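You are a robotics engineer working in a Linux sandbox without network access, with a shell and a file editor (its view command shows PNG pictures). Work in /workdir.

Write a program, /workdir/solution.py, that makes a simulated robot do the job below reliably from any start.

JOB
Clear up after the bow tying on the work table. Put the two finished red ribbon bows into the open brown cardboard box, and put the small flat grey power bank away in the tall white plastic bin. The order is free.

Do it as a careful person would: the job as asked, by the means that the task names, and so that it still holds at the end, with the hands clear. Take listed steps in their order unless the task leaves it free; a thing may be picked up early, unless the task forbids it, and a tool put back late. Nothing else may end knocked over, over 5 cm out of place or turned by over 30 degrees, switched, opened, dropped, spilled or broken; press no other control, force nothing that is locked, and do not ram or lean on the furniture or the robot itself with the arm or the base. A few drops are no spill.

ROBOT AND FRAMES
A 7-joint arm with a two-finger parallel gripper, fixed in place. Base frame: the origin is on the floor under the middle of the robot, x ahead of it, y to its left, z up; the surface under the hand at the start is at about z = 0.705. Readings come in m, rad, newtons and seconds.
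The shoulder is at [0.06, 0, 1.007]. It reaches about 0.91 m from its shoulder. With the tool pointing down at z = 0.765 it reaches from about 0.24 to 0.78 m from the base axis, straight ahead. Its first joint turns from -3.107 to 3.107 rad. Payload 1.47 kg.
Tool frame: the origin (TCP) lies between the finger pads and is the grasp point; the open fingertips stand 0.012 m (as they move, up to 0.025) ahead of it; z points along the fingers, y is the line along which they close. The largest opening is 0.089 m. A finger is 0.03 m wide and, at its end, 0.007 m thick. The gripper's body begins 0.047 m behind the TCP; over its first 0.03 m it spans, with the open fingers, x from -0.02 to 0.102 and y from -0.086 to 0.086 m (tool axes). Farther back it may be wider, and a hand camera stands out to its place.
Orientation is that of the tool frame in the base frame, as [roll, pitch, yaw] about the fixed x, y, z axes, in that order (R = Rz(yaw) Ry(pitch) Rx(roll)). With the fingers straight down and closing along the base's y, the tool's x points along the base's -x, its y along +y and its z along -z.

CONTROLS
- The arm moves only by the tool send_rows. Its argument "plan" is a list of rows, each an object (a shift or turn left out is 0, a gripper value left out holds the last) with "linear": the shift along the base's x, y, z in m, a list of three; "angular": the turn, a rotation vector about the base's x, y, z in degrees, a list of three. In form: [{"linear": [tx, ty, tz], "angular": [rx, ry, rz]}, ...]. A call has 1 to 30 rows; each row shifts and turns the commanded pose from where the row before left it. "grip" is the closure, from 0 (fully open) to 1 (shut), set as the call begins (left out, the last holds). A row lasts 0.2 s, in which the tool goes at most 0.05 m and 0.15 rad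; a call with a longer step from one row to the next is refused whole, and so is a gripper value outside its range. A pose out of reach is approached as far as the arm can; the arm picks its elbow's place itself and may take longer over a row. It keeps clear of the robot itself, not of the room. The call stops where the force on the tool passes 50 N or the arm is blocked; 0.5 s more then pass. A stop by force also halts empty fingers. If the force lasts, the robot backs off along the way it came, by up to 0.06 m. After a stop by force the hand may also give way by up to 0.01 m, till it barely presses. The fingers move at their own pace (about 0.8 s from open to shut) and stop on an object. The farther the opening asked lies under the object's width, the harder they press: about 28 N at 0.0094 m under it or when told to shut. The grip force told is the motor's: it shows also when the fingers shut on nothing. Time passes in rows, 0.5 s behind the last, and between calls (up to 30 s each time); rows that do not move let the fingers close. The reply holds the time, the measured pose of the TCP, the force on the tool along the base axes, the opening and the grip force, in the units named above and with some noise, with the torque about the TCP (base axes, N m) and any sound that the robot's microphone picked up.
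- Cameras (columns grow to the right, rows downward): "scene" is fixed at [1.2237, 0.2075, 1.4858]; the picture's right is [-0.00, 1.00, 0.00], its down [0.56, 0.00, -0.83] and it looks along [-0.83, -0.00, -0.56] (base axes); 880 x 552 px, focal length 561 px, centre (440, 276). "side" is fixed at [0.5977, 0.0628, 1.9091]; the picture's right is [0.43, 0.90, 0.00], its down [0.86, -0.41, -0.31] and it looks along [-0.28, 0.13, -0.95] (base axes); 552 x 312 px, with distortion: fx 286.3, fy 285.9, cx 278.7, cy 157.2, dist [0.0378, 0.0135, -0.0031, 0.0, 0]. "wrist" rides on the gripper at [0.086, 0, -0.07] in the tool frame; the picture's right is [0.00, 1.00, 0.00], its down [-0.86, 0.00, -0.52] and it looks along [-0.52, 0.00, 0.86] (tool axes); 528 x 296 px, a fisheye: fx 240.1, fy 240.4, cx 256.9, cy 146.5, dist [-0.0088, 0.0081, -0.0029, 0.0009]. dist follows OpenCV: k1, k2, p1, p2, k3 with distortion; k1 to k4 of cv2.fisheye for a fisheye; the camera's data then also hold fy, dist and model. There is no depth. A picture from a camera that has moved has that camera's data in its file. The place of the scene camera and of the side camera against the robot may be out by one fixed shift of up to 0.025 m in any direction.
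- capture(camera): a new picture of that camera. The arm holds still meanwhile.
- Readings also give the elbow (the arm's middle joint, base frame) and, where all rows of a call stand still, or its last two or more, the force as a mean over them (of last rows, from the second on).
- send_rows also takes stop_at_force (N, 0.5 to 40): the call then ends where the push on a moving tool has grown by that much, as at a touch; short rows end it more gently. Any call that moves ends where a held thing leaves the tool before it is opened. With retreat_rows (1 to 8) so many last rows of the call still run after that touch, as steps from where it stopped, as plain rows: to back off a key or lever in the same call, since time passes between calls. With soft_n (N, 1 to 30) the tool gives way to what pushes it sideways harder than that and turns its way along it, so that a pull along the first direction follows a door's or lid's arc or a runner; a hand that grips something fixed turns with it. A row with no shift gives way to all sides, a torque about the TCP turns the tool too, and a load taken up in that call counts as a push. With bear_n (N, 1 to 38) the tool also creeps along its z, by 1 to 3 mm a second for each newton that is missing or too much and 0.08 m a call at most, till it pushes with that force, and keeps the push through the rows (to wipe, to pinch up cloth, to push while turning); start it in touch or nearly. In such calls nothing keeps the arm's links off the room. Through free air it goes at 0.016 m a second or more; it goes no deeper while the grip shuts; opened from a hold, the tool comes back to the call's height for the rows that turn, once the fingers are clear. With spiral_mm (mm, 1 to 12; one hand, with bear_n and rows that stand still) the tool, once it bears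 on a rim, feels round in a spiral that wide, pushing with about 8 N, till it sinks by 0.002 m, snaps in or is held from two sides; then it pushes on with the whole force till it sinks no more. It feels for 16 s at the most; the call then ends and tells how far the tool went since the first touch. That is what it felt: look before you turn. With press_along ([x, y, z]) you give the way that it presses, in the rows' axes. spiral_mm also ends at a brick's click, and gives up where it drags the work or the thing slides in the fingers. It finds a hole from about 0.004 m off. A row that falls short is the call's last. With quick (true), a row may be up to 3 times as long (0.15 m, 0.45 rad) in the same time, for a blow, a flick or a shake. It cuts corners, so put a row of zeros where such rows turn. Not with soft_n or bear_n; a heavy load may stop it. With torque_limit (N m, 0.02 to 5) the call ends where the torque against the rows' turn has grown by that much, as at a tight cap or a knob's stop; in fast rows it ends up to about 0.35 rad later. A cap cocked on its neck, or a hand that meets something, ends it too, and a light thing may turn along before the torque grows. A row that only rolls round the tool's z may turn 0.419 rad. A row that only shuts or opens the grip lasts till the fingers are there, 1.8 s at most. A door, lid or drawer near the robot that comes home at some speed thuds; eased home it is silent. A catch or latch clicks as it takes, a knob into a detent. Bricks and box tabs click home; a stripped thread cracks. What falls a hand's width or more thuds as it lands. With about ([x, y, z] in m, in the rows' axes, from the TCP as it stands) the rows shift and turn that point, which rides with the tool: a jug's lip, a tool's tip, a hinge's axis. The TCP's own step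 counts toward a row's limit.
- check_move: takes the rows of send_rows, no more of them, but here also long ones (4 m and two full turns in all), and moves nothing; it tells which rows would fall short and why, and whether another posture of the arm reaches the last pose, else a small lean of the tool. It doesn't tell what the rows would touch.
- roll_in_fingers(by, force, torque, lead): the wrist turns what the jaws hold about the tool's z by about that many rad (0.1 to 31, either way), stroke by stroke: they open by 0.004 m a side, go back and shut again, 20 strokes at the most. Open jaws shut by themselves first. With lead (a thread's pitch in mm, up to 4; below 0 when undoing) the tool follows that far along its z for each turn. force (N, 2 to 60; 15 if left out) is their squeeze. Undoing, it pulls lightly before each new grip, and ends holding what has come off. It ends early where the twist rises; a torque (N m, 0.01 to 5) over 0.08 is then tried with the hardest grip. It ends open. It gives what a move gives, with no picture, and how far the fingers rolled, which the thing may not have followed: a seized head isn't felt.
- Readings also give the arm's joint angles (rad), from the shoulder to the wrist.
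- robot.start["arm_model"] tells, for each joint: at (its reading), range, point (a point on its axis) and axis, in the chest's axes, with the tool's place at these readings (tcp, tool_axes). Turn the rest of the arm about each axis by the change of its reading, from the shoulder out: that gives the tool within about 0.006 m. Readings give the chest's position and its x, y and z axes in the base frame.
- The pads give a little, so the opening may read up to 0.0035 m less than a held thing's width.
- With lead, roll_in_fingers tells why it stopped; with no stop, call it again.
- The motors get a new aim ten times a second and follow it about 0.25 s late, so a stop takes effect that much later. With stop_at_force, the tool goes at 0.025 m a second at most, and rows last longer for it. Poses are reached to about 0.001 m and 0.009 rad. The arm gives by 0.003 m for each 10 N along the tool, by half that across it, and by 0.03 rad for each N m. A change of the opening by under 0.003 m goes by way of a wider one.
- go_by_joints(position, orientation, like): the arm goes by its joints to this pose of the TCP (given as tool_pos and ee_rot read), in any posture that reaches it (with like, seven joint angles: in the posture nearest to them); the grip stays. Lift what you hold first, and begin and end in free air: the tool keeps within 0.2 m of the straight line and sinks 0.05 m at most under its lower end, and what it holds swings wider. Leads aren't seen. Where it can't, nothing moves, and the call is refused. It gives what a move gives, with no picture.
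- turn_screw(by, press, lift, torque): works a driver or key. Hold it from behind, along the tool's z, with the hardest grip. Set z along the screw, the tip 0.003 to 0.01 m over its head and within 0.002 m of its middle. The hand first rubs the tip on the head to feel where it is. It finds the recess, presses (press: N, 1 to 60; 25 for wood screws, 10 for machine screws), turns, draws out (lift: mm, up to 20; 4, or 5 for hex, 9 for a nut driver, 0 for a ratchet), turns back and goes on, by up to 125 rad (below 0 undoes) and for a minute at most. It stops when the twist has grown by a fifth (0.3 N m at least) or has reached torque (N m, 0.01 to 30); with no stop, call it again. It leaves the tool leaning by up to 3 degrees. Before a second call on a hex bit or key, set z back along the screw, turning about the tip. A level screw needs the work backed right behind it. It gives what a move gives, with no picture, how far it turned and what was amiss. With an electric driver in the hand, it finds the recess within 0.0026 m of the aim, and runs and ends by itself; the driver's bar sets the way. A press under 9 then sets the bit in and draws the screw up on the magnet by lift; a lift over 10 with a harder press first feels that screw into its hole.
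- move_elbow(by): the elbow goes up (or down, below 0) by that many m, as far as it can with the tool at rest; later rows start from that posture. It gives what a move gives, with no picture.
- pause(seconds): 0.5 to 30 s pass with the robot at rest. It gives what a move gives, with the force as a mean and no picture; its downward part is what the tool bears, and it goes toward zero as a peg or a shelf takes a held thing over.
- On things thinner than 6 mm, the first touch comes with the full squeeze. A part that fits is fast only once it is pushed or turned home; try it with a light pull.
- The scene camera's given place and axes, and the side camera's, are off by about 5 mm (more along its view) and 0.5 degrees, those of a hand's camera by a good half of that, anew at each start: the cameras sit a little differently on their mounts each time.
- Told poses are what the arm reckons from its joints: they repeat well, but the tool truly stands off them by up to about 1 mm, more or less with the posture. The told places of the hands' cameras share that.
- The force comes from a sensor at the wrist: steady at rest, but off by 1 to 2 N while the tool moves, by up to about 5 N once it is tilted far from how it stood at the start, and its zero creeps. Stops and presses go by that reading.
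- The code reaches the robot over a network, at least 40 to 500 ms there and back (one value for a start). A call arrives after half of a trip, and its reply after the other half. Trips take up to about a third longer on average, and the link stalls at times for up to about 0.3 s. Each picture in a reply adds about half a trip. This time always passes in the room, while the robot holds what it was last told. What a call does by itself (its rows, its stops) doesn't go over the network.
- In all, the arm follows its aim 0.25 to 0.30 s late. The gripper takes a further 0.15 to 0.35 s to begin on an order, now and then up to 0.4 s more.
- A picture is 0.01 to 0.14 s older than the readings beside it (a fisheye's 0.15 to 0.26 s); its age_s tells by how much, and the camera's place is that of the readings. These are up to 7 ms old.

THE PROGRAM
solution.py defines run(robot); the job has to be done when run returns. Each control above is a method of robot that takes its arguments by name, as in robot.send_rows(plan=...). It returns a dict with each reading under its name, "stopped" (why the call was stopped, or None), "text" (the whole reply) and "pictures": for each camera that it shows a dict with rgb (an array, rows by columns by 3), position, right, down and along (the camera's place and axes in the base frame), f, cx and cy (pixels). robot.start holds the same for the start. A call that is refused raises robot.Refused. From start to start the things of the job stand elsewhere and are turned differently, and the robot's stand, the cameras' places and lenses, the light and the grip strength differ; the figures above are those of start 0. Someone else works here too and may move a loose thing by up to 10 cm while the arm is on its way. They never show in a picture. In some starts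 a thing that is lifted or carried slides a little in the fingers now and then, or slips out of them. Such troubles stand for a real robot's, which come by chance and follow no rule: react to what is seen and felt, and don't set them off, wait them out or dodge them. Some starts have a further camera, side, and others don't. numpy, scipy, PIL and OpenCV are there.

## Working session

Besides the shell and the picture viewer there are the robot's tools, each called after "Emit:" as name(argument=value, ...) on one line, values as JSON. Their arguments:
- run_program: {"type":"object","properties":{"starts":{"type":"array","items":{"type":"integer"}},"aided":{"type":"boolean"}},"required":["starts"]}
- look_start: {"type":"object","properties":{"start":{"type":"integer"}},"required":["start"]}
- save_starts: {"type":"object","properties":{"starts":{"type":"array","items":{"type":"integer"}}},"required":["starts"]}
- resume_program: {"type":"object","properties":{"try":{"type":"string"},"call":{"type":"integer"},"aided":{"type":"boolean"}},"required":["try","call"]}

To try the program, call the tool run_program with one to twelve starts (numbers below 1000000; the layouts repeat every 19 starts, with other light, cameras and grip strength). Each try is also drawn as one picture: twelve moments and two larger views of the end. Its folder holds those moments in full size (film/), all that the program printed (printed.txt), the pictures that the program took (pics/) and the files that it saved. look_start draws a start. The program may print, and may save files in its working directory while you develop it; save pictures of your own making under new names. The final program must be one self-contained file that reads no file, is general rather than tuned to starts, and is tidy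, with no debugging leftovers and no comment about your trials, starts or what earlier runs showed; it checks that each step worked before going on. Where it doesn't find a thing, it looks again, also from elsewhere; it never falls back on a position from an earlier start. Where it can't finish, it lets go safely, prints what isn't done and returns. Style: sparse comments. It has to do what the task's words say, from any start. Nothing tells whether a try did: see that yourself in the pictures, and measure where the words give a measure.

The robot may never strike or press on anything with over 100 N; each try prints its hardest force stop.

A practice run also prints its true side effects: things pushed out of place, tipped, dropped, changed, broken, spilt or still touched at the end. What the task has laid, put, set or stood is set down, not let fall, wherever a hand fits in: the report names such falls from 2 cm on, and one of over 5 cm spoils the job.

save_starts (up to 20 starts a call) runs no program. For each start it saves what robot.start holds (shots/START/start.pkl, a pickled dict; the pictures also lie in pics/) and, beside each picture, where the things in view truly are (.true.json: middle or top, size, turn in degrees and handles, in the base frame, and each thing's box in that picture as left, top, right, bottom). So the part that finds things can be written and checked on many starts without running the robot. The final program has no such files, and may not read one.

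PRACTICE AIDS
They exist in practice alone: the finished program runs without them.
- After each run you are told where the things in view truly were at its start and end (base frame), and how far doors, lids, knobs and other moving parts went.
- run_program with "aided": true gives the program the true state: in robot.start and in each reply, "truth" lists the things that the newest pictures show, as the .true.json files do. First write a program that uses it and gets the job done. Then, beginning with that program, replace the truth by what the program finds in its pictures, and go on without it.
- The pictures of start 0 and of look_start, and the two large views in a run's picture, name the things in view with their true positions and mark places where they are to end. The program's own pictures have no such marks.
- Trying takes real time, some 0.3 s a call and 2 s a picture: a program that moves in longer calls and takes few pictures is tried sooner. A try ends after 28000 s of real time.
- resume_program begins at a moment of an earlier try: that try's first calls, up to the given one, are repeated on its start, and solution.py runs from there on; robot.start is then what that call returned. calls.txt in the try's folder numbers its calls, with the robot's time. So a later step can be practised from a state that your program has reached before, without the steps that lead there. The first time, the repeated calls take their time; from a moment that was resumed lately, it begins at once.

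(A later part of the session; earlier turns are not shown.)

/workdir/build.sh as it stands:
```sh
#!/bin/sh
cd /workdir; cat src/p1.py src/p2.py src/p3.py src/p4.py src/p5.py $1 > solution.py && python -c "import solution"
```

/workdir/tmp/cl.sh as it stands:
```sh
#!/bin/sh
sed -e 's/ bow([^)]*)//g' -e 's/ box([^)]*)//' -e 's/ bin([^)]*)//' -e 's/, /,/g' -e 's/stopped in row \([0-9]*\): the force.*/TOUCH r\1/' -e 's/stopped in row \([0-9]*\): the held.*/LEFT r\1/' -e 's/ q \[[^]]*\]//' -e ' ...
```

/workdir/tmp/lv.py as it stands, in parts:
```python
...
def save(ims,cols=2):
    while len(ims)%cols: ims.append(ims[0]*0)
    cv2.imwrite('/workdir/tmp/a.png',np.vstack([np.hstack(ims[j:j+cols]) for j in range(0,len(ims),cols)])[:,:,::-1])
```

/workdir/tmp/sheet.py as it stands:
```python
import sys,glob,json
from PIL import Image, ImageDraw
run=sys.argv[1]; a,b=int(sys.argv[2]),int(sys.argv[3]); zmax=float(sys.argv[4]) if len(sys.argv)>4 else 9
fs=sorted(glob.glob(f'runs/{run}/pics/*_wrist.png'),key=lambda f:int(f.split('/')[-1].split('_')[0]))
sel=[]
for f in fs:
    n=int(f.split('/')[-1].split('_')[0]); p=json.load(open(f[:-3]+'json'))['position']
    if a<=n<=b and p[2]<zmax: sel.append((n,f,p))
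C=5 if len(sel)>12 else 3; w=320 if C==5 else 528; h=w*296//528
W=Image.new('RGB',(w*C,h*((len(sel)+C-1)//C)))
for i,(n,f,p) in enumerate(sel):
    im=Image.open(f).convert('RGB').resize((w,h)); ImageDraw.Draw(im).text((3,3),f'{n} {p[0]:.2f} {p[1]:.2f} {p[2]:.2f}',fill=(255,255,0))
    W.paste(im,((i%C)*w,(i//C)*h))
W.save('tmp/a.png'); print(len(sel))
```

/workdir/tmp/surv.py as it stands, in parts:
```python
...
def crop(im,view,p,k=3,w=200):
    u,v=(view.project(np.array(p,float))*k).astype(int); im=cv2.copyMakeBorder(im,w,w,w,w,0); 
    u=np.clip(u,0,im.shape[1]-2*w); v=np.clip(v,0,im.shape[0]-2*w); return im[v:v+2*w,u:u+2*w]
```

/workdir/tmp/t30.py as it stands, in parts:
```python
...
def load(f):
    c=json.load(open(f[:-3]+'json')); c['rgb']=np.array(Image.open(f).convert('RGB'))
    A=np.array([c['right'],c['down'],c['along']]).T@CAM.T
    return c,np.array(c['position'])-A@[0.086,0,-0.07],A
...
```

Emit:
resume_program(try="043_start244", call=84, aided=true)

```text
start 244: the program ran to its end; ended at 453 s after 112 calls; force stops 0; side effects: none; picture: runs/044_start244/film.png
truly, at the start (base frame, m): ribbon bow middle [0.636, 0.137, 0.713], turned 96.0 degrees; small packing box middle [0.405, -0.147, 0.745], turned 175.0 degrees; ribbon bow middle [0.649, 0.23, 0.713], turned -94.0 degrees; grey power bank middle [0.35, 0.27, 0.715], turned 90.0 degrees; white plastic bin middle [0.342, 0.574, 0.84], turned 69.0 degrees
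truly, at the end (base frame, m): ribbon bow middle [0.389, -0.198, 0.713], turned 86.0 degrees; small packing box middle [0.405, -0.147, 0.745], turned 175.0 degrees; ribbon bow middle [0.419, -0.098, 0.714], turned -95.0 degrees; grey power bank middle [0.355, 0.615, 0.765], turned -34.0 degrees; white plastic bin middle [0.341, 0.575, 0.84], turned 69.0 degrees
truly, parts that move: kitchen scale tare button slides from 0 (shut) to 2 (open) mm: -0 at the start, -0 to -0 on the way, -0 at the end; tally counter count key slides from 0 (shut) to 5 (open) mm: -0 at the start, -0 to -0 on the way, -0 at the end; tally counter clear key slides from 0 (shut) to 5 (open) mm: -0 at the start, -0 to -0 on the way, -0 at the end
Looking again: there is no room to take the power bank
Looking again: it slipped out of the fingers
Done.
```

```bash
cd /workdir && ./build.sh; d=$(ls -d runs/*_start244 | tail -1); cat $d/log.txt | sed -e 's/ bow([^)]*)//g' -e 's/ box([^)]*)//' -e 's/ q \[[^]]*\]//' -e 's/stopped in row.*/STOP/' | cut -c1-150 | sed -n '/plan_drag/,/confirm_bank/p' | head -40
```

```text
plan_drag [[0.421, 0.456, 0.753, -60.0, -30.0], [0.434, 0.421, 0.753, -60.0, -30.0], [0.446, 0.387, 0.753, -60.0, -30.0], [0.459, 0.352, 0.753, -60.0,
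 22 t239 n1 [0.396, 0.386, 0.93] h120 p31 F [-0.7, 0.2, -0.4] w0.0000 g23 el1.29  
 23 t246 n30 [0.396, 0.385, 0.993] h-60 p-30 F [-0.6, 0.2, 0.1] w0.0000 g22 el1.30  
 24 t248 n7 [0.42, 0.455, 0.823] h-60 p-30 F [-0.6, 0.1, -0.4] w0.0000 g23 el1.24  
 25 PIC 9 bank(0.410 0.462 0.715 y-115.0 t0) bin(0.341 0.575 0.840 y69.0 t0)
sight FLAT(0.407 0.464 66 s0.74) shift 0.003513
 26 t252 n11 [0.421, 0.456, 0.774] h-60 p-30 F [-0.6, 0.1, -0.1] w0.0000 g23 el1.22  
 27 t256 n30 [0.421, 0.455, 0.753] h-60 p-30 F [-0.6, -0.3, -0.2] w0.0000 g22 el1.21 STOP
 28 t262 n23 [0.461, 0.354, 0.754] h-60 p-30 F [0.0, 1.0, 7.9] w0.0000 g22 el1.22  
move_bank done
 29 t264 n10 [0.459, 0.352, 0.829] h-60 p-30 F [-0.6, 0.2, -0.6] w0.0000 g22 el1.25  
recover done
 30 t266 n1 [0.459, 0.352, 0.829] h-60 p-30 F [-0.5, 0.0, -0.5] w0.0889 g0 el1.25  
 31 t271 n18 [0.439, 0.033, 1.2] h5 p31 F [-0.7, -0.2, 0.4] w0.0889 g0 el1.27  
 32 PIC 10 bank(0.448 0.360 0.715 y-115.0 t0) bin(0.341 0.575 0.840 y69.0 t0)
 33 t275 n15 [0.324, 0.424, 1.18] h58 p31 F [-0.5, -0.2, 0.1] w0.0889 g0 el1.30  
 34 PIC 11 bank(0.448 0.360 0.715 y-115.0 t0) bin(0.341 0.575 0.840 y69.0 t0)
identify BIN(0.341 0.577 68 s0.69) BOX(0.399 -0.141 84 s0.79) FLAT(0.446 0.358 64 s0.88) [] boxed 1.415 mount [-0.002, -0.001, -0.006]
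confirm_bank FLAT(0.446 0.358 64 s0.88)
```

```bash
cd /workdir && cp solution.py tmp/final_v5.py; python tmp/sheet.py 043_start238 70 215 1.15
```

```text
14
```

View /workdir/tmp/a.png

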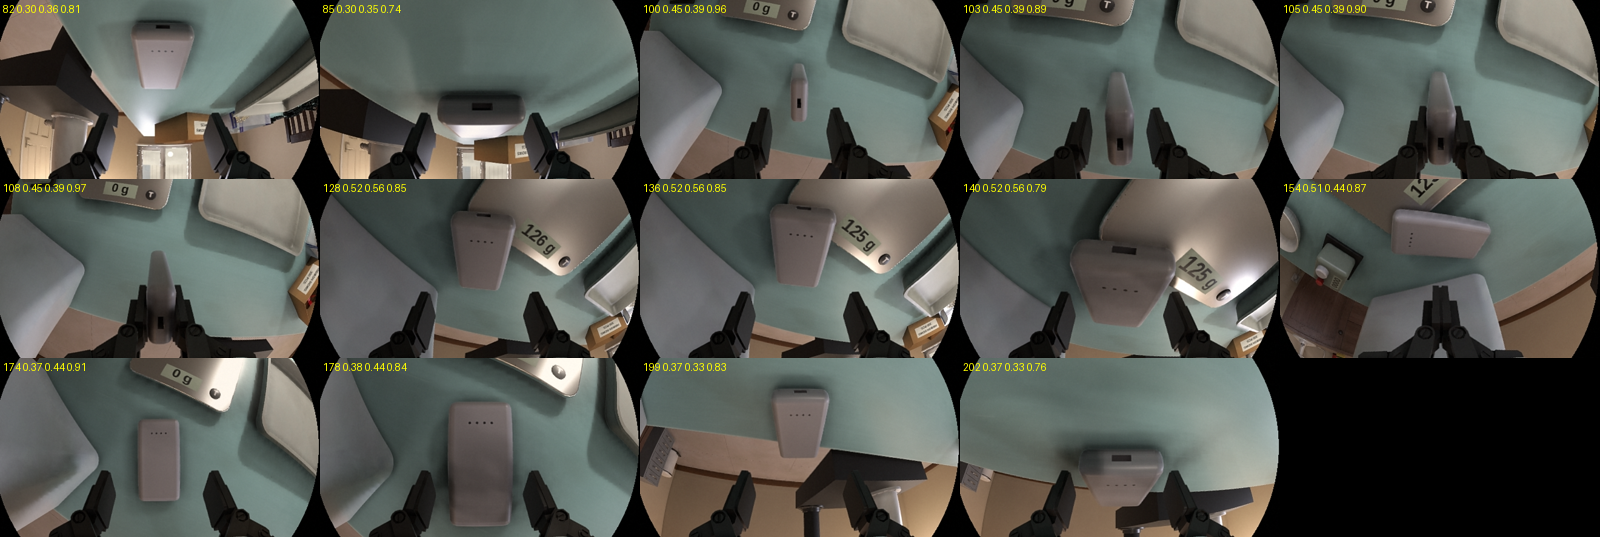

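```bash
cd /workdir && cmp solution.py tmp/final_v5.py && tail -2 solution.py
```

```text
    left = job.left_to_do()
    print("Not done: " + "; ".join(left) if left else "Done.")
```

Emit:
run_program(starts=[247,248,249,250,251,252,253,254,255,256,257,258])

```text
start 247: the program ran to its end; ended at 202 s after 100 calls; force stops 0; side effects: none; picture: runs/045_start247/film.png
truly, at the start (base frame, m): ribbon bow middle [0.686, 0.137, 0.713], turned 96.0 degrees; small packing box middle [0.464, -0.073, 0.745], turned -163.0 degrees; ribbon bow middle [0.7, 0.23, 0.713], turned -94.0 degrees; grey power bank middle [0.4, 0.27, 0.715], turned 90.0 degrees; white plastic bin middle [0.369, 0.523, 0.84], turned 87.0 degrees
truly, at the end (base frame, m): ribbon bow middle [0.474, -0.126, 0.714], turned 108.0 degrees; small packing box middle [0.464, -0.073, 0.745], turned -163.0 degrees; ribbon bow middle [0.46, -0.018, 0.713], turned -76.0 degrees; grey power bank middle [0.372, 0.564, 0.765], turned -108.0 degrees; white plastic bin middle [0.369, 0.523, 0.84], turned 87.0 degrees
truly, parts that move: kitchen scale tare button slides from 0 (shut) to 2 (open) mm: -0 at the start, -0 to -0 on the way, -0 at the end; tally counter count key slides from 0 (shut) to 5 (open) mm: -0 at the start, -0 to -0 on the way, -0 at the end; tally counter clear key slides from 0 (shut) to 5 (open) mm: -0 at the start, -0 to -0 on the way, -0 at the end
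Done.

start 248: the program ran to its end; ended at 329 s after 164 calls; force stops 0; side effects: none; picture: runs/045_start248/film.png
truly, at the start (base frame, m): ribbon bow middle [0.636, 0.137, 0.713], turned 96.0 degrees; small packing box middle [0.386, 0.009, 0.745], turned -13.0 degrees; ribbon bow middle [0.649, 0.23, 0.713], turned -94.0 degrees; grey power bank middle [0.35, 0.27, 0.715], turned 90.0 degrees; white plastic bin middle [0.33, 0.698, 0.84], turned -81.0 degrees
truly, at the end (base frame, m): ribbon bow middle [0.39, 0.057, 0.713], turned 78.0 degrees; small packing box middle [0.386, 0.009, 0.745], turned -13.0 degrees; ribbon bow middle [0.384, -0.049, 0.713], turned -99.0 degrees; grey power bank middle [0.34, 0.637, 0.765], turned -142.0 degrees; white plastic bin middle [0.33, 0.698, 0.84], turned -81.0 degrees
truly, parts that move: kitchen scale tare button slides from 0 (shut) to 2 (open) mm: -0 at the start, -0 to -0 on the way, -0 at the end; tally counter count key slides from 0 (shut) to 5 (open) mm: -0 at the start, -0 to -0 on the way, -0 at the end; tally counter clear key slides from 0 (shut) to 5 (open) mm: -0 at the start, -0 to -0 on the way, -0 at the end
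Looking again: it slipped out of the fingers
Looking again: it slipped out of the fingers
Looking again: it slipped out of the fingers
Done.

start 249: the program ran to its end; ended at 208 s after 100 calls; force stops 0; side effects: none; picture: runs/045_start249/film.png
truly, at the start (base frame, m): small packing box middle [0.363, -0.078, 0.745], turned -158.0 degrees; ribbon bow middle [0.649, 0.23, 0.713], turned -94.0 degrees; grey power bank middle [0.35, 0.27, 0.715], turned 90.0 degrees; white plastic bin middle [0.356, 0.617, 0.84], turned -60.0 degrees
truly, at the end (base frame, m): small packing box middle [0.363, -0.078, 0.745], turned -158.0 degrees; grey power bank middle [0.377, 0.584, 0.765], turned -19.0 degrees; white plastic bin middle [0.356, 0.617, 0.84], turned -60.0 degrees
truly, parts that move: kitchen scale tare button slides from 0 (shut) to 2 (open) mm: -0 at the start, -0 to -0 on the way, -0 at the end; tally counter count key slides from 0 (shut) to 5 (open) mm: -0 at the start, -0 to -0 on the way, -0 at the end; tally counter clear key slides from 0 (shut) to 5 (open) mm: -0 at the start, -0 to -0 on the way, -0 at the end
Done.

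start 250: the program ran to its end; ended at 649 s after 312 calls; force stops 0; side effects: none; picture: runs/045_start250/film.png
truly, at the start (base frame, m): small packing box middle [0.381, -0.11, 0.745], turned 39.0 degrees; grey power bank middle [0.3, 0.27, 0.715], turned 90.0 degrees; white plastic bin middle [0.29, 0.663, 0.84], turned 94.0 degrees
truly, at the end (base frame, m): ribbon bow middle [0.423, -0.144, 0.713], turned -48.0 degrees; small packing box middle [0.381, -0.11, 0.745], turned 39.0 degrees; grey power bank middle [0.291, 0.708, 0.765], turned -154.0 degrees; white plastic bin middle [0.29, 0.663, 0.84], turned 94.0 degrees
truly, parts that move: kitchen scale tare button slides from 0 (shut) to 2 (open) mm: -0 at the start, -0 to -0 on the way, -0 at the end; tally counter count key slides from 0 (shut) to 5 (open) mm: -0 at the start, -0 to -0 on the way, -0 at the end; tally counter clear key slides from 0 (shut) to 5 (open) mm: -0 at the start, -0 to -0 on the way, -0 at the end
Looking again: it slipped out of the fingers
Looking again: it slipped out of the fingers
Looking again: it slipped out of the fingers
Looking again: it slipped out of the fingers
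Looking again: it slipped out of the fingers
Looking again: it slipped out of the fingers
Looking again: it slipped out of the fingers
Done.

start 251: the program ran to its end; ended at 210 s after 100 calls; force stops 0; side effects: none; picture: runs/045_start251/film.png
truly, at the start (base frame, m): ribbon bow middle [0.586, 0.187, 0.713], turned 96.0 degrees; small packing box middle [0.394, -0.021, 0.745], turned 150.0 degrees; ribbon bow middle [0.6, 0.28, 0.713], turned -94.0 degrees; grey power bank middle [0.3, 0.32, 0.715], turned 90.0 degrees; white plastic bin middle [0.298, 0.637, 0.84], turned -97.0 degrees
truly, at the end (base frame, m): ribbon bow middle [0.361, -0.06, 0.713], turned 64.0 degrees; small packing box middle [0.394, -0.021, 0.745], turned 150.0 degrees; ribbon bow middle [0.427, 0.019, 0.714], turned -119.0 degrees; grey power bank middle [0.295, 0.599, 0.765], turned 21.0 degrees; white plastic bin middle [0.298, 0.637, 0.84], turned -97.0 degrees
truly, parts that move: kitchen scale tare button slides from 0 (shut) to 2 (open) mm: -0 at the start, -0 to -0 on the way, -0 at the end; tally counter count key slides from 0 (shut) to 5 (open) mm: -0 at the start, -0 to -0 on the way, -0 at the end; tally counter clear key slides from 0 (shut) to 5 (open) mm: -0 at the start, -0 to -0 on the way, -0 at the end
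Done.

start 252: the program ran to its end; ended at 231 s after 100 calls; force stops 0; side effects: none; picture: runs/045_start252/film.png
truly, at the start (base frame, m): ribbon bow middle [0.636, 0.187, 0.713], turned 96.0 degrees; small packing box middle [0.325, -0.005, 0.745], turned -168.0 degrees; ribbon bow middle [0.649, 0.28, 0.713], turned -94.0 degrees; grey power bank middle [0.35, 0.32, 0.715], turned 90.0 degrees; white plastic bin middle [0.37, 0.57, 0.84], turned 90.0 degrees
truly, at the end (base frame, m): small packing box middle [0.325, -0.005, 0.745], turned -168.0 degrees; grey power bank middle [0.37, 0.611, 0.765], turned -153.0 degrees; white plastic bin middle [0.37, 0.57, 0.84], turned 90.0 degrees
truly, parts that move: kitchen scale tare button slides from 0 (shut) to 2 (open) mm: -0 at the start, -0 to -0 on the way, -0 at the end; tally counter count key slides from 0 (shut) to 5 (open) mm: -0 at the start, -0 to -0 on the way, -0 at the end; tally counter clear key slides from 0 (shut) to 5 (open) mm: -0 at the start, -0 to -0 on the way, -0 at the end
Done.

start 253: the program ran to its end; ended at 373 s after 154 calls; force stops 0; side effects: none; picture: runs/045_start253/film.png
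truly, at the start (base frame, m): ribbon bow middle [0.636, 0.137, 0.713], turned 96.0 degrees; small packing box middle [0.432, 0.057, 0.745], turned 179.0 degrees; ribbon bow middle [0.649, 0.23, 0.713], turned -94.0 degrees; grey power bank middle [0.35, 0.27, 0.715], turned 90.0 degrees; white plastic bin middle [0.353, 0.496, 0.84], turned 3.0 degrees
truly, at the end (base frame, m): ribbon bow middle [0.425, 0.005, 0.714], turned 91.0 degrees; small packing box middle [0.432, 0.057, 0.745], turned 179.0 degrees; ribbon bow middle [0.443, 0.107, 0.713], turned -90.0 degrees; grey power bank middle [0.39, 0.498, 0.765], turned 32.0 degrees; white plastic bin middle [0.353, 0.496, 0.84], turned 3.0 degrees
truly, parts that move: kitchen scale tare button slides from 0 (shut) to 2 (open) mm: -0 at the start, -0 to -0 on the way, -0 at the end; tally counter count key slides from 0 (shut) to 5 (open) mm: -0 at the start, -0 to -0 on the way, -0 at the end; tally counter clear key slides from 0 (shut) to 5 (open) mm: -0 at the start, -0 to -0 on the way, -0 at the end
Looking again: there is no room to take the power bank
Done.

start 254: the program ran to its end; ended at 206 s after 99 calls; force stops 0; side effects: none; picture: runs/045_start254/film.png
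truly, at the start (base frame, m): ribbon bow middle [0.586, 0.137, 0.713], turned 96.0 degrees; small packing box middle [0.388, -0.093, 0.745], turned 135.0 degrees; ribbon bow middle [0.599, 0.23, 0.713], turned -94.0 degrees; grey power bank middle [0.3, 0.27, 0.715], turned 90.0 degrees; white plastic bin middle [0.32, 0.52, 0.84], turned 90.0 degrees
truly, at the end (base frame, m): ribbon bow middle [0.345, -0.121, 0.713], turned 47.0 degrees; small packing box middle [0.388, -0.093, 0.745], turned 135.0 degrees; ribbon bow middle [0.43, -0.062, 0.714], turned -131.0 degrees; grey power bank middle [0.321, 0.56, 0.765], turned -157.0 degrees; white plastic bin middle [0.32, 0.52, 0.84], turned 90.0 degrees
truly, parts that move: kitchen scale tare button slides from 0 (shut) to 2 (open) mm: -0 at the start, -0 to -0 on the way, -0 at the end; tally counter count key slides from 0 (shut) to 5 (open) mm: -0 at the start, -0 to -0 on the way, -0 at the end; tally counter clear key slides from 0 (shut) to 5 (open) mm: -0 at the start, -0 to -0 on the way, -0 at the end
Done.

start 255: the program ran to its end; ended at 420 s after 176 calls; force stops 0; side effects: none; picture: runs/045_start255/film.png
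truly, at the start (base frame, m): ribbon bow middle [0.636, 0.137, 0.713], turned 96.0 degrees; small packing box middle [0.347, -0.018, 0.745], turned 49.0 degrees; grey power bank middle [0.35, 0.27, 0.715], turned 90.0 degrees; white plastic bin middle [0.323, 0.548, 0.84], turned 92.0 degrees
truly, at the end (base frame, m): ribbon bow middle [0.305, 0.031, 0.713], turned -38.0 degrees; small packing box middle [0.347, -0.018, 0.745], turned 49.0 degrees; ribbon bow middle [0.383, -0.056, 0.714], turned 141.0 degrees; grey power bank middle [0.32, 0.585, 0.765], turned -145.0 degrees; white plastic bin middle [0.323, 0.548, 0.84], turned 92.0 degrees
truly, parts that move: kitchen scale tare button slides from 0 (shut) to 2 (open) mm: -0 at the start, -0 to -0 on the way, -0 at the end; tally counter count key slides from 0 (shut) to 5 (open) mm: -0 at the start, -0 to -0 on the way, -0 at the end; tally counter clear key slides from 0 (shut) to 5 (open) mm: -0 at the start, -0 to -0 on the way, -0 at the end
Looking again: it slipped out of the fingers
Looking again: a thing is not as it was
Looking again: it slipped out of the fingers
Done.

start 256: the program ran to its end; ended at 231 s after 104 calls; force stops 0; side effects: none; picture: runs/045_start256/film.png
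truly, at the start (base frame, m): ribbon bow middle [0.636, 0.087, 0.713], turned 96.0 degrees; small packing box middle [0.328, -0.173, 0.745], turned 9.0 degrees; ribbon bow middle [0.65, 0.18, 0.713], turned -94.0 degrees; grey power bank middle [0.35, 0.22, 0.715], turned 90.0 degrees; white plastic bin middle [0.375, 0.484, 0.84], turned -70.0 degrees
truly, at the end (base frame, m): ribbon bow middle [0.329, -0.227, 0.713], turned 99.0 degrees; small packing box middle [0.328, -0.173, 0.745], turned 9.0 degrees; ribbon bow middle [0.332, -0.126, 0.713], turned -83.0 degrees; grey power bank middle [0.39, 0.449, 0.765], turned 51.0 degrees; white plastic bin middle [0.375, 0.484, 0.84], turned -70.0 degrees
truly, parts that move: kitchen scale tare button slides from 0 (shut) to 2 (open) mm: -0 at the start, -0 to -0 on the way, -0 at the end; tally counter count key slides from 0 (shut) to 5 (open) mm: -0 at the start, -0 to -0 on the way, -0 at the end; tally counter clear key slides from 0 (shut) to 5 (open) mm: -0 at the start, -0 to -0 on the way, -0 at the end
Done.

start 257: the program ran to its end; ended at 253 s after 105 calls; force stops 0; side effects: none; picture: runs/045_start257/film.png
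truly, at the start (base frame, m): small packing box middle [0.404, -0.168, 0.745], turned 155.0 degrees; grey power bank middle [0.3, 0.22, 0.715], turned 90.0 degrees; white plastic bin middle [0.316, 0.656, 0.84], turned 68.0 degrees
truly, at the end (base frame, m): small packing box middle [0.404, -0.168, 0.745], turned 155.0 degrees; grey power bank middle [0.329, 0.688, 0.765], turned -5.0 degrees; white plastic bin middle [0.316, 0.656, 0.84], turned 68.0 degrees
truly, parts that move: kitchen scale tare button slides from 0 (shut) to 2 (open) mm: -0 at the start, -0 to -0 on the way, -0 at the end; tally counter count key slides from 0 (shut) to 5 (open) mm: -0 at the start, -0 to -0 on the way, -0 at the end; tally counter clear key slides from 0 (shut) to 5 (open) mm: -0 at the start, -0 to -0 on the way, -0 at the end
Done.

start 258: the program ran to its end; ended at 246 s after 99 calls; force stops 0; side effects: none; picture: runs/045_start258/film.png
truly, at the start (base frame, m): ribbon bow middle [0.636, 0.187, 0.713], turned 96.0 degrees; small packing box middle [0.335, 0.059, 0.745], turned -24.0 degrees; ribbon bow middle [0.649, 0.28, 0.713], turned -94.0 degrees; grey power bank middle [0.35, 0.32, 0.715], turned 90.0 degrees; white plastic bin middle [0.355, 0.564, 0.84], turned 62.0 degrees
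truly, at the end (base frame, m): ribbon bow middle [0.348, 0.105, 0.713], turned 69.0 degrees; small packing box middle [0.335, 0.059, 0.745], turned -24.0 degrees; ribbon bow middle [0.322, 0.003, 0.713], turned -114.0 degrees; grey power bank middle [0.374, 0.601, 0.765], turned -47.0 degrees; white plastic bin middle [0.355, 0.564, 0.84], turned 62.0 degrees
truly, parts that move: kitchen scale tare button slides from 0 (shut) to 2 (open) mm: -0 at the start, -0 to -0 on the way, -0 at the end; tally counter count key slides from 0 (shut) to 5 (open) mm: -0 at the start, -0 to -0 on the way, -0 at the end; tally counter clear key slides from 0 (shut) to 5 (open) mm: -0 at the start, -0 to -0 on the way, -0 at the end
Done.
```

```bash
cd /workdir && cat > tmp/ends.py <<'E'
import sys,glob,json
from PIL import Image, ImageDraw
runs=sorted(glob.glob(f'runs/{sys.argv[1]}_*'))
W=Image.new('RGB',(380*4,230*((len(runs)+3)//4)))
for i,r in enumerate(runs):
    fs=sorted(glob.glob(f'{r}/pics/*_wrist.png'),key=lambda f:int(f.split('/')[-1].split('_')[0]))
    P=[(f,json.load(open(f[:-3]+'json'))['position']) for f in fs[::-1][:6]]
    pick=[f for f,p in P if p[1]<-0.1 and p[2]>1.2] or [f for f,p in P if abs(p[1]-0.04)<0.05 and p[2]>1.2]
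    im=Image.open(pick[0]).convert('RGB').crop((130,66,510,296)); ImageDraw.Draw(im).text((5,5),f'{r[-3:]} {pick[0][-13:]}',fill=(255,255,0))
    W.paste(im,((i%4)*380,(i//4)*230))
W.save('tmp/b.png')
E
python tmp/ends.py 045; python tmp/sheet.py 045_start253 60 150 1.4
```

```text
18
```

View /workdir/tmp/b.png

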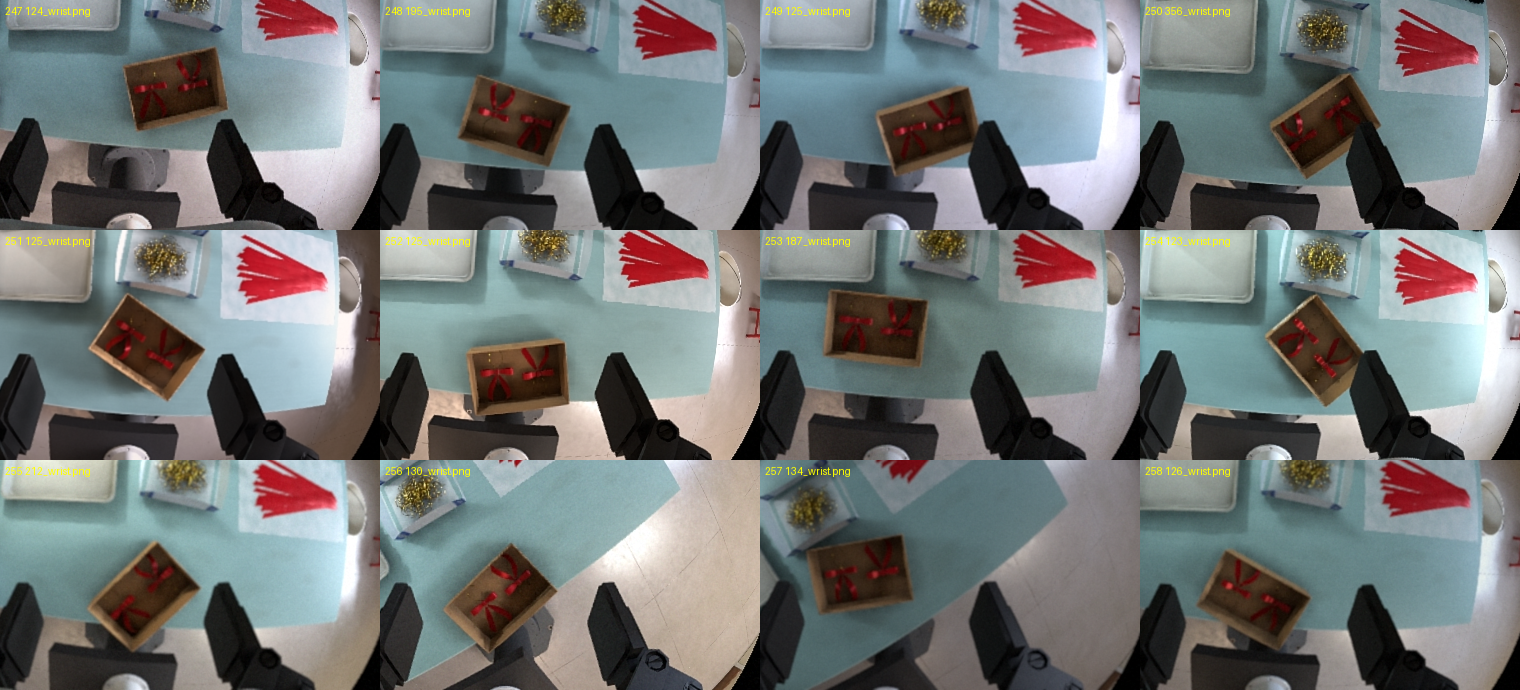

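View /workdir/tmp/a.png

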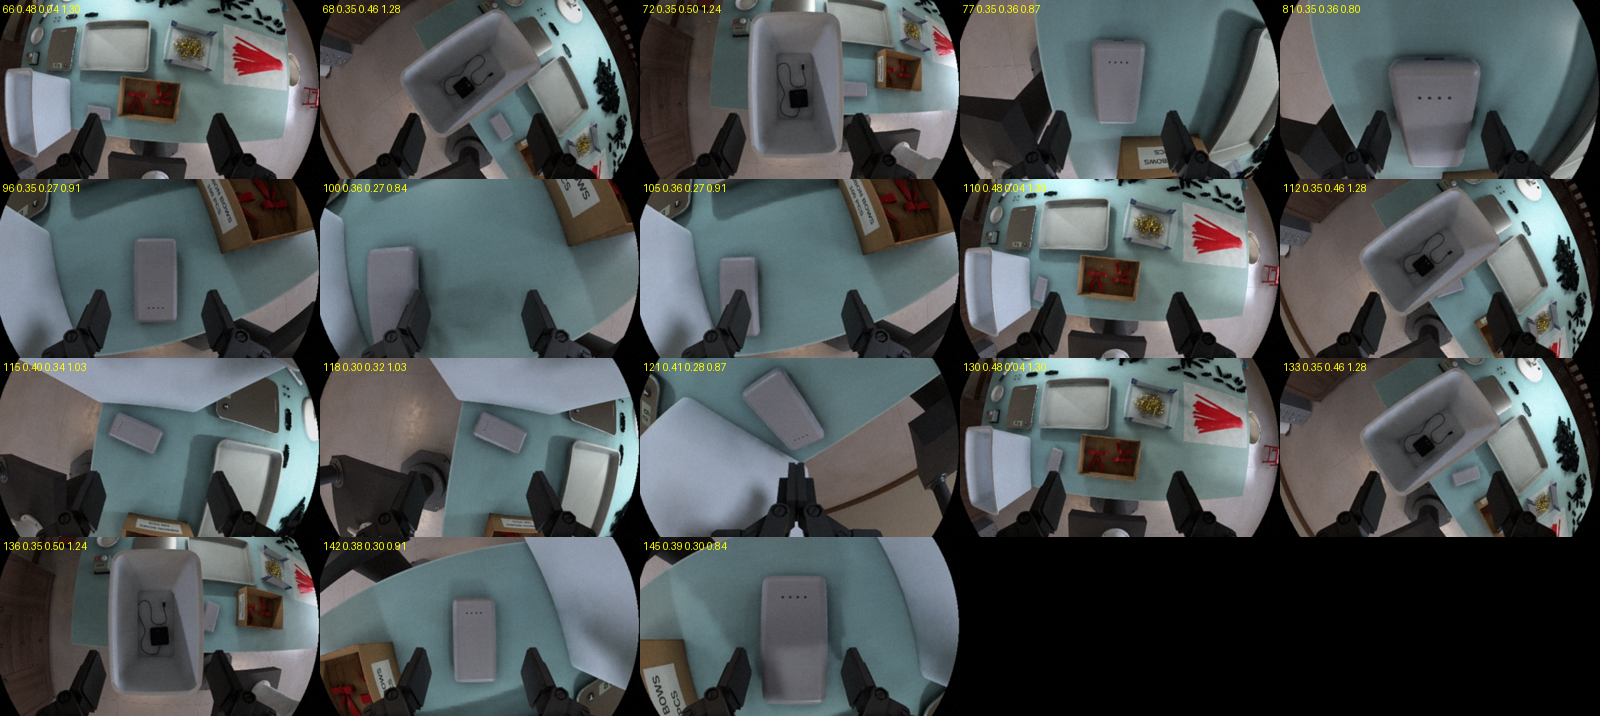

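Emit:
run_program(starts=[1259,2260,3261,4262,5263,6264,7265,8266,9267,10268,11269,12270])

```text
start 1259: the program ran to its end; ended at 536 s after 252 calls; force stops 0; side effects: none; picture: runs/046_start1259/film.png
truly, at the start (base frame, m): ribbon bow middle [0.636, 0.187, 0.713], turned 96.0 degrees; small packing box middle [0.325, -0.005, 0.745], turned -168.0 degrees; ribbon bow middle [0.649, 0.28, 0.713], turned -94.0 degrees; grey power bank middle [0.35, 0.32, 0.715], turned 90.0 degrees; white plastic bin middle [0.37, 0.57, 0.84], turned 90.0 degrees
truly, at the end (base frame, m): ribbon bow middle [0.328, -0.058, 0.713], turned 103.0 degrees; small packing box middle [0.325, -0.005, 0.745], turned -168.0 degrees; ribbon bow middle [0.326, 0.046, 0.713], turned -80.0 degrees; grey power bank middle [0.37, 0.621, 0.765], turned -137.0 degrees; white plastic bin middle [0.37, 0.57, 0.84], turned 90.0 degrees
truly, parts that move: kitchen scale tare button slides from 0 (shut) to 2 (open) mm: -0 at the start, -0 to -0 on the way, -0 at the end; tally counter count key slides from 0 (shut) to 5 (open) mm: -0 at the start, -0 to -0 on the way, -0 at the end; tally counter clear key slides from 0 (shut) to 5 (open) mm: -0 at the start, -0 to -0 on the way, -0 at the end
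Looking again: it slipped out of the fingers
Looking again: it slipped out of the fingers
Looking again: it slipped out of the fingers
Looking again: it slipped out of the fingers
Looking again: it slipped out of the fingers
Looking again: it slipped out of the fingers
Looking again: it slipped out of the fingers
Done.

start 2260: the program ran to its end; ended at 595 s after 265 calls; force stops 0; side effects: none; picture: runs/046_start2260/film.png
truly, at the start (base frame, m): ribbon bow middle [0.636, 0.087, 0.713], turned 96.0 degrees; small packing box middle [0.434, -0.112, 0.745], turned -64.0 degrees; ribbon bow middle [0.649, 0.18, 0.713], turned -94.0 degrees; grey power bank middle [0.35, 0.22, 0.715], turned 90.0 degrees; white plastic bin middle [0.409, 0.62, 0.84], turned 91.0 degrees
truly, at the end (base frame, m): ribbon bow middle [0.38, -0.126, 0.713], turned 29.0 degrees; small packing box middle [0.434, -0.112, 0.745], turned -64.0 degrees; ribbon bow middle [0.481, -0.099, 0.714], turned -150.0 degrees; grey power bank middle [0.408, 0.663, 0.765], turned 32.0 degrees; white plastic bin middle [0.409, 0.62, 0.84], turned 91.0 degrees
truly, parts that move: kitchen scale tare button slides from 0 (shut) to 2 (open) mm: -0 at the start, -0 to -0 on the way, -0 at the end; tally counter count key slides from 0 (shut) to 5 (open) mm: -0 at the start, -0 to -0 on the way, -0 at the end; tally counter clear key slides from 0 (shut) to 5 (open) mm: -0 at the start, -0 to -0 on the way, -0 at the end
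Looking again: it slipped out of the fingers
Looking again: it slipped out of the fingers
Looking again: it slipped out of the fingers
Looking again: it slipped out of the fingers
Looking again: it slipped out of the fingers
Looking again: it slipped out of the fingers
Done.

start 3261: the program ran to its end; ended at 207 s after 100 calls; force stops 0; side effects: none; picture: runs/046_start3261/film.png
truly, at the start (base frame, m): ribbon bow middle [0.636, 0.137, 0.713], turned 96.0 degrees; small packing box middle [0.365, 0.005, 0.745], turned 142.0 degrees; ribbon bow middle [0.649, 0.23, 0.713], turned -94.0 degrees; grey power bank middle [0.35, 0.27, 0.715], turned 90.0 degrees; white plastic bin middle [0.343, 0.73, 0.84], turned 68.0 degrees
truly, at the end (base frame, m): ribbon bow middle [0.328, -0.031, 0.713], turned 55.0 degrees; small packing box middle [0.365, 0.005, 0.745], turned 142.0 degrees; ribbon bow middle [0.405, 0.038, 0.713], turned -126.0 degrees; grey power bank middle [0.358, 0.758, 0.765], turned 107.0 degrees; white plastic bin middle [0.343, 0.73, 0.84], turned 68.0 degrees
truly, parts that move: kitchen scale tare button slides from 0 (shut) to 2 (open) mm: -0 at the start, -0 to -0 on the way, -0 at the end; tally counter count key slides from 0 (shut) to 5 (open) mm: -0 at the start, -0 to -0 on the way, -0 at the end; tally counter clear key slides from 0 (shut) to 5 (open) mm: -0 at the start, -0 to -0 on the way, -0 at the end
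Done.

start 4262: the program ran to its end; ended at 271 s after 117 calls; force stops 0; side effects: none; picture: runs/046_start4262/film.png
truly, at the start (base frame, m): ribbon bow middle [0.636, 0.137, 0.713], turned 96.0 degrees; small packing box middle [0.432, 0.057, 0.745], turned 179.0 degrees; ribbon bow middle [0.649, 0.23, 0.713], turned -94.0 degrees; grey power bank middle [0.35, 0.27, 0.715], turned 90.0 degrees; white plastic bin middle [0.353, 0.496, 0.84], turned 3.0 degrees
truly, at the end (base frame, m): ribbon bow middle [0.425, 0.004, 0.714], turned 90.0 degrees; small packing box middle [0.432, 0.057, 0.745], turned 179.0 degrees; ribbon bow middle [0.442, 0.105, 0.714], turned -92.0 degrees; grey power bank middle [0.392, 0.498, 0.765], turned 34.0 degrees; white plastic bin middle [0.353, 0.496, 0.84], turned 3.0 degrees
truly, parts that move: kitchen scale tare button slides from 0 (shut) to 2 (open) mm: -0 at the start, -0 to -0 on the way, -0 at the end; tally counter count key slides from 0 (shut) to 5 (open) mm: -0 at the start, -0 to -0 on the way, -0 at the end; tally counter clear key slides from 0 (shut) to 5 (open) mm: -0 at the start, -0 to -0 on the way, -0 at the end
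Done.

start 5263: the program ran to its end; ended at 245 s after 99 calls; force stops 0; side effects: none; picture: runs/046_start5263/film.png
truly, at the start (base frame, m): ribbon bow middle [0.686, 0.137, 0.713], turned 96.0 degrees; small packing box middle [0.464, -0.073, 0.745], turned -163.0 degrees; ribbon bow middle [0.699, 0.23, 0.713], turned -94.0 degrees; grey power bank middle [0.4, 0.27, 0.715], turned 90.0 degrees; white plastic bin middle [0.369, 0.523, 0.84], turned 87.0 degrees
truly, at the end (base frame, m): ribbon bow middle [0.473, -0.124, 0.714], turned 107.0 degrees; small packing box middle [0.464, -0.073, 0.745], turned -163.0 degrees; grey power bank middle [0.37, 0.565, 0.765], turned -76.0 degrees; white plastic bin middle [0.369, 0.523, 0.84], turned 87.0 degrees
truly, parts that move: kitchen scale tare button slides from 0 (shut) to 2 (open) mm: -0 at the start, -0 to -0 on the way, -0 at the end; tally counter count key slides from 0 (shut) to 5 (open) mm: -0 at the start, -0 to -0 on the way, -0 at the end; tally counter clear key slides from 0 (shut) to 5 (open) mm: -0 at the start, -0 to -0 on the way, -0 at the end
Done.

start 6264: the program ran to its end; ended at 227 s after 100 calls; force stops 0; side effects: none; picture: runs/046_start6264/film.png
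truly, at the start (base frame, m): ribbon bow middle [0.636, 0.137, 0.713], turned 96.0 degrees; small packing box middle [0.388, -0.072, 0.745], turned 176.0 degrees; ribbon bow middle [0.649, 0.23, 0.713], turned -94.0 degrees; grey power bank middle [0.35, 0.27, 0.715], turned 90.0 degrees; white plastic bin middle [0.409, 0.583, 0.84], turned 88.0 degrees
truly, at the end (base frame, m): ribbon bow middle [0.373, -0.124, 0.713], turned 87.0 degrees; small packing box middle [0.388, -0.072, 0.745], turned 176.0 degrees; grey power bank middle [0.41, 0.62, 0.765], turned -163.0 degrees; white plastic bin middle [0.409, 0.583, 0.84], turned 88.0 degrees
truly, parts that move: kitchen scale tare button slides from 0 (shut) to 2 (open) mm: -0 at the start, -0 to -0 on the way, -0 at the end; tally counter count key slides from 0 (shut) to 5 (open) mm: -0 at the start, -0 to -0 on the way, -0 at the end; tally counter clear key slides from 0 (shut) to 5 (open) mm: -0 at the start, -0 to -0 on the way, -0 at the end
Done.

start 7265: the program ran to its end; ended at 524 s after 261 calls; force stops 0; side effects: none; picture: runs/046_start7265/film.png
truly, at the start (base frame, m): ribbon bow middle [0.586, 0.137, 0.713], turned 96.0 degrees; small packing box middle [0.388, -0.093, 0.745], turned 135.0 degrees; ribbon bow middle [0.599, 0.23, 0.713], turned -94.0 degrees; grey power bank middle [0.3, 0.27, 0.715], turned 90.0 degrees; white plastic bin middle [0.32, 0.52, 0.84], turned 90.0 degrees
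truly, at the end (base frame, m): ribbon bow middle [0.344, -0.124, 0.713], turned 47.0 degrees; small packing box middle [0.388, -0.093, 0.745], turned 135.0 degrees; ribbon bow middle [0.43, -0.064, 0.713], turned -131.0 degrees; grey power bank middle [0.32, 0.572, 0.765], turned 42.0 degrees; white plastic bin middle [0.32, 0.52, 0.84], turned 90.0 degrees
truly, parts that move: kitchen scale tare button slides from 0 (shut) to 2 (open) mm: -0 at the start, -0 to -0 on the way, -0 at the end; tally counter count key slides from 0 (shut) to 5 (open) mm: -0 at the start, -0 to -0 on the way, -0 at the end; tally counter clear key slides from 0 (shut) to 5 (open) mm: -0 at the start, -0 to -0 on the way, -0 at the end
Looking again: the power bank slid to the fingertips
Looking again: it slipped out of the fingers
Looking again: it slipped out of the fingers
Looking again: it slipped out of the fingers
Looking again: it slipped out of the fingers
Looking again: it slipped out of the fingers
Done.

start 8266: the program ran to its end; ended at 533 s after 222 calls; force stops 0; side effects: none; picture: runs/046_start8266/film.png
truly, at the start (base frame, m): ribbon bow middle [0.636, 0.137, 0.713], turned 96.0 degrees; small packing box middle [0.386, 0.009, 0.745], turned -13.0 degrees; ribbon bow middle [0.649, 0.23, 0.713], turned -94.0 degrees; grey power bank middle [0.35, 0.27, 0.715], turned 90.0 degrees; white plastic bin middle [0.33, 0.698, 0.84], turned -81.0 degrees
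truly, at the end (base frame, m): ribbon bow middle [0.388, 0.059, 0.713], turned 79.0 degrees; small packing box middle [0.386, 0.009, 0.745], turned -13.0 degrees; ribbon bow middle [0.383, -0.048, 0.713], turned -102.0 degrees; grey power bank middle [0.343, 0.637, 0.765], turned 44.0 degrees; white plastic bin middle [0.33, 0.698, 0.84], turned -81.0 degrees
truly, parts that move: kitchen scale tare button slides from 0 (shut) to 2 (open) mm: -0 at the start, -0 to -0 on the way, -0 at the end; tally counter count key slides from 0 (shut) to 5 (open) mm: -0 at the start, -0 to -0 on the way, -0 at the end; tally counter clear key slides from 0 (shut) to 5 (open) mm: -0 at the start, -0 to -0 on the way, -0 at the end
Looking again: it slipped out of the fingers
Looking again: it slipped out of the fingers
Looking again: it slipped out of the fingers
Looking again: it slipped out of the fingers
Looking again: it slipped out of the fingers
Done.

start 9267: the program ran to its end; ended at 336 s after 160 calls; force stops 0; side effects: none; picture: runs/046_start9267/film.png
truly, at the start (base frame, m): ribbon bow middle [0.586, 0.187, 0.713], turned 96.0 degrees; small packing box middle [0.306, 0.074, 0.745], turned -139.0 degrees; ribbon bow middle [0.599, 0.28, 0.713], turned -94.0 degrees; grey power bank middle [0.3, 0.32, 0.715], turned 90.0 degrees; white plastic bin middle [0.284, 0.598, 0.84], turned 76.0 degrees
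truly, at the end (base frame, m): ribbon bow middle [0.265, 0.108, 0.713], turned 128.0 degrees; small packing box middle [0.306, 0.074, 0.745], turned -139.0 degrees; ribbon bow middle [0.35, 0.041, 0.713], turned -50.0 degrees; grey power bank middle [0.294, 0.641, 0.765], turned -44.0 degrees; white plastic bin middle [0.284, 0.598, 0.84], turned 76.0 degrees
truly, parts that move: kitchen scale tare button slides from 0 (shut) to 2 (open) mm: -0 at the start, -0 to -0 on the way, -0 at the end; tally counter count key slides from 0 (shut) to 5 (open) mm: -0 at the start, -0 to -0 on the way, -0 at the end; tally counter clear key slides from 0 (shut) to 5 (open) mm: -0 at the start, -0 to -0 on the way, -0 at the end
Looking again: it slipped out of the fingers
Looking again: it slipped out of the fingers
Done.

start 10268: the program ran to its end; ended at 367 s after 153 calls; force stops 0; side effects: none; picture: runs/046_start10268/film.png
truly, at the start (base frame, m): ribbon bow middle [0.636, 0.137, 0.713], turned 96.0 degrees; small packing box middle [0.347, -0.018, 0.745], turned 49.0 degrees; ribbon bow middle [0.649, 0.23, 0.713], turned -94.0 degrees; grey power bank middle [0.35, 0.27, 0.715], turned 90.0 degrees; white plastic bin middle [0.323, 0.548, 0.84], turned 92.0 degrees
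truly, at the end (base frame, m): small packing box middle [0.347, -0.018, 0.745], turned 49.0 degrees; grey power bank middle [0.319, 0.585, 0.765], turned -141.0 degrees; white plastic bin middle [0.323, 0.548, 0.84], turned 92.0 degrees
truly, parts that move: kitchen scale tare button slides from 0 (shut) to 2 (open) mm: -0 at the start, -0 to -0 on the way, -0 at the end; tally counter count key slides from 0 (shut) to 5 (open) mm: -0 at the start, -0 to -0 on the way, -0 at the end; tally counter clear key slides from 0 (shut) to 5 (open) mm: -0 at the start, -0 to -0 on the way, -0 at the end
Done.

start 11269: the program ran to its end; ended at 216 s after 100 calls; force stops 0; side effects: none; picture: runs/046_start11269/film.png
truly, at the start (base frame, m): ribbon bow middle [0.636, 0.137, 0.713], turned 96.0 degrees; small packing box middle [0.363, -0.078, 0.745], turned -158.0 degrees; ribbon bow middle [0.649, 0.23, 0.713], turned -94.0 degrees; grey power bank middle [0.35, 0.27, 0.715], turned 90.0 degrees; white plastic bin middle [0.356, 0.617, 0.84], turned -60.0 degrees
truly, at the end (base frame, m): ribbon bow middle [0.379, -0.13, 0.714], turned 111.0 degrees; small packing box middle [0.363, -0.078, 0.745], turned -158.0 degrees; ribbon bow middle [0.356, -0.027, 0.713], turned -69.0 degrees; grey power bank middle [0.378, 0.584, 0.765], turned -25.0 degrees; white plastic bin middle [0.356, 0.617, 0.84], turned -60.0 degrees
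truly, parts that move: kitchen scale tare button slides from 0 (shut) to 2 (open) mm: -0 at the start, -0 to -0 on the way, -0 at the end; tally counter count key slides from 0 (shut) to 5 (open) mm: -0 at the start, -0 to -0 on the way, -0 at the end; tally counter clear key slides from 0 (shut) to 5 (open) mm: -0 at the start, -0 to -0 on the way, -0 at the end
Done.

start 12270: the program ran to its end; ended at 213 s after 101 calls; force stops 0; side effects: none; picture: runs/046_start12270/film.png
truly, at the start (base frame, m): ribbon bow middle [0.636, 0.137, 0.713], turned 96.0 degrees; small packing box middle [0.378, 0.02, 0.745], turned -139.0 degrees; ribbon bow middle [0.649, 0.23, 0.713], turned -94.0 degrees; grey power bank middle [0.35, 0.27, 0.715], turned 90.0 degrees; white plastic bin middle [0.353, 0.656, 0.84], turned -105.0 degrees
truly, at the end (base frame, m): ribbon bow middle [0.408, -0.027, 0.713], turned 131.0 degrees; small packing box middle [0.378, 0.02, 0.745], turned -139.0 degrees; ribbon bow middle [0.351, 0.065, 0.714], turned -51.0 degrees; grey power bank middle [0.341, 0.62, 0.765], turned -177.0 degrees; white plastic bin middle [0.353, 0.656, 0.84], turned -105.0 degrees
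truly, parts that move: kitchen scale tare button slides from 0 (shut) to 2 (open) mm: -0 at the start, -0 to -0 on the way, -0 at the end; tally counter count key slides from 0 (shut) to 5 (open) mm: -0 at the start, -0 to -0 on the way, -0 at the end; tally counter clear key slides from 0 (shut) to 5 (open) mm: -0 at the start, -0 to -0 on the way, -0 at the end
Done.
```

```bash
cd /workdir && cmp solution.py tmp/final_v5.py && echo same && cat tmp/ends.py && python tmp/ends.py 046 && ls tmp/b.png && ls
```

```text
same
import sys,glob,json
from PIL import Image, ImageDraw
runs=sorted(glob.glob(f'runs/{sys.argv[1]}_*'))
W=Image.new('RGB',(380*4,230*((len(runs)+3)//4)))
for i,r in enumerate(runs):
    fs=sorted(glob.glob(f'{r}/pics/*_wrist.png'),key=lambda f:int(f.split('/')[-1].split('_')[0]))
    P=[(f,json.load(open(f[:-3]+'json'))['position']) for f in fs[::-1][:6]]
    pick=[f for f,p in P if p[1]<-0.1 and p[2]>1.2] or [f for f,p in P if abs(p[1]-0.04)<0.05 and p[2]>1.2]
    im=Image.open(pick[0]).convert('RGB').crop((130,66,510,296)); ImageDraw.Draw(im).text((5,5),f'{r[-3:]} {pick[0][-13:]}',fill=(255,255,0))
    W.paste(im,((i%4)*380,(i//4)*230))
W.save('tmp/b.png')
tmp/b.png
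build.sh
pics
runs
shots
solution.py
src
start0
tmp
```

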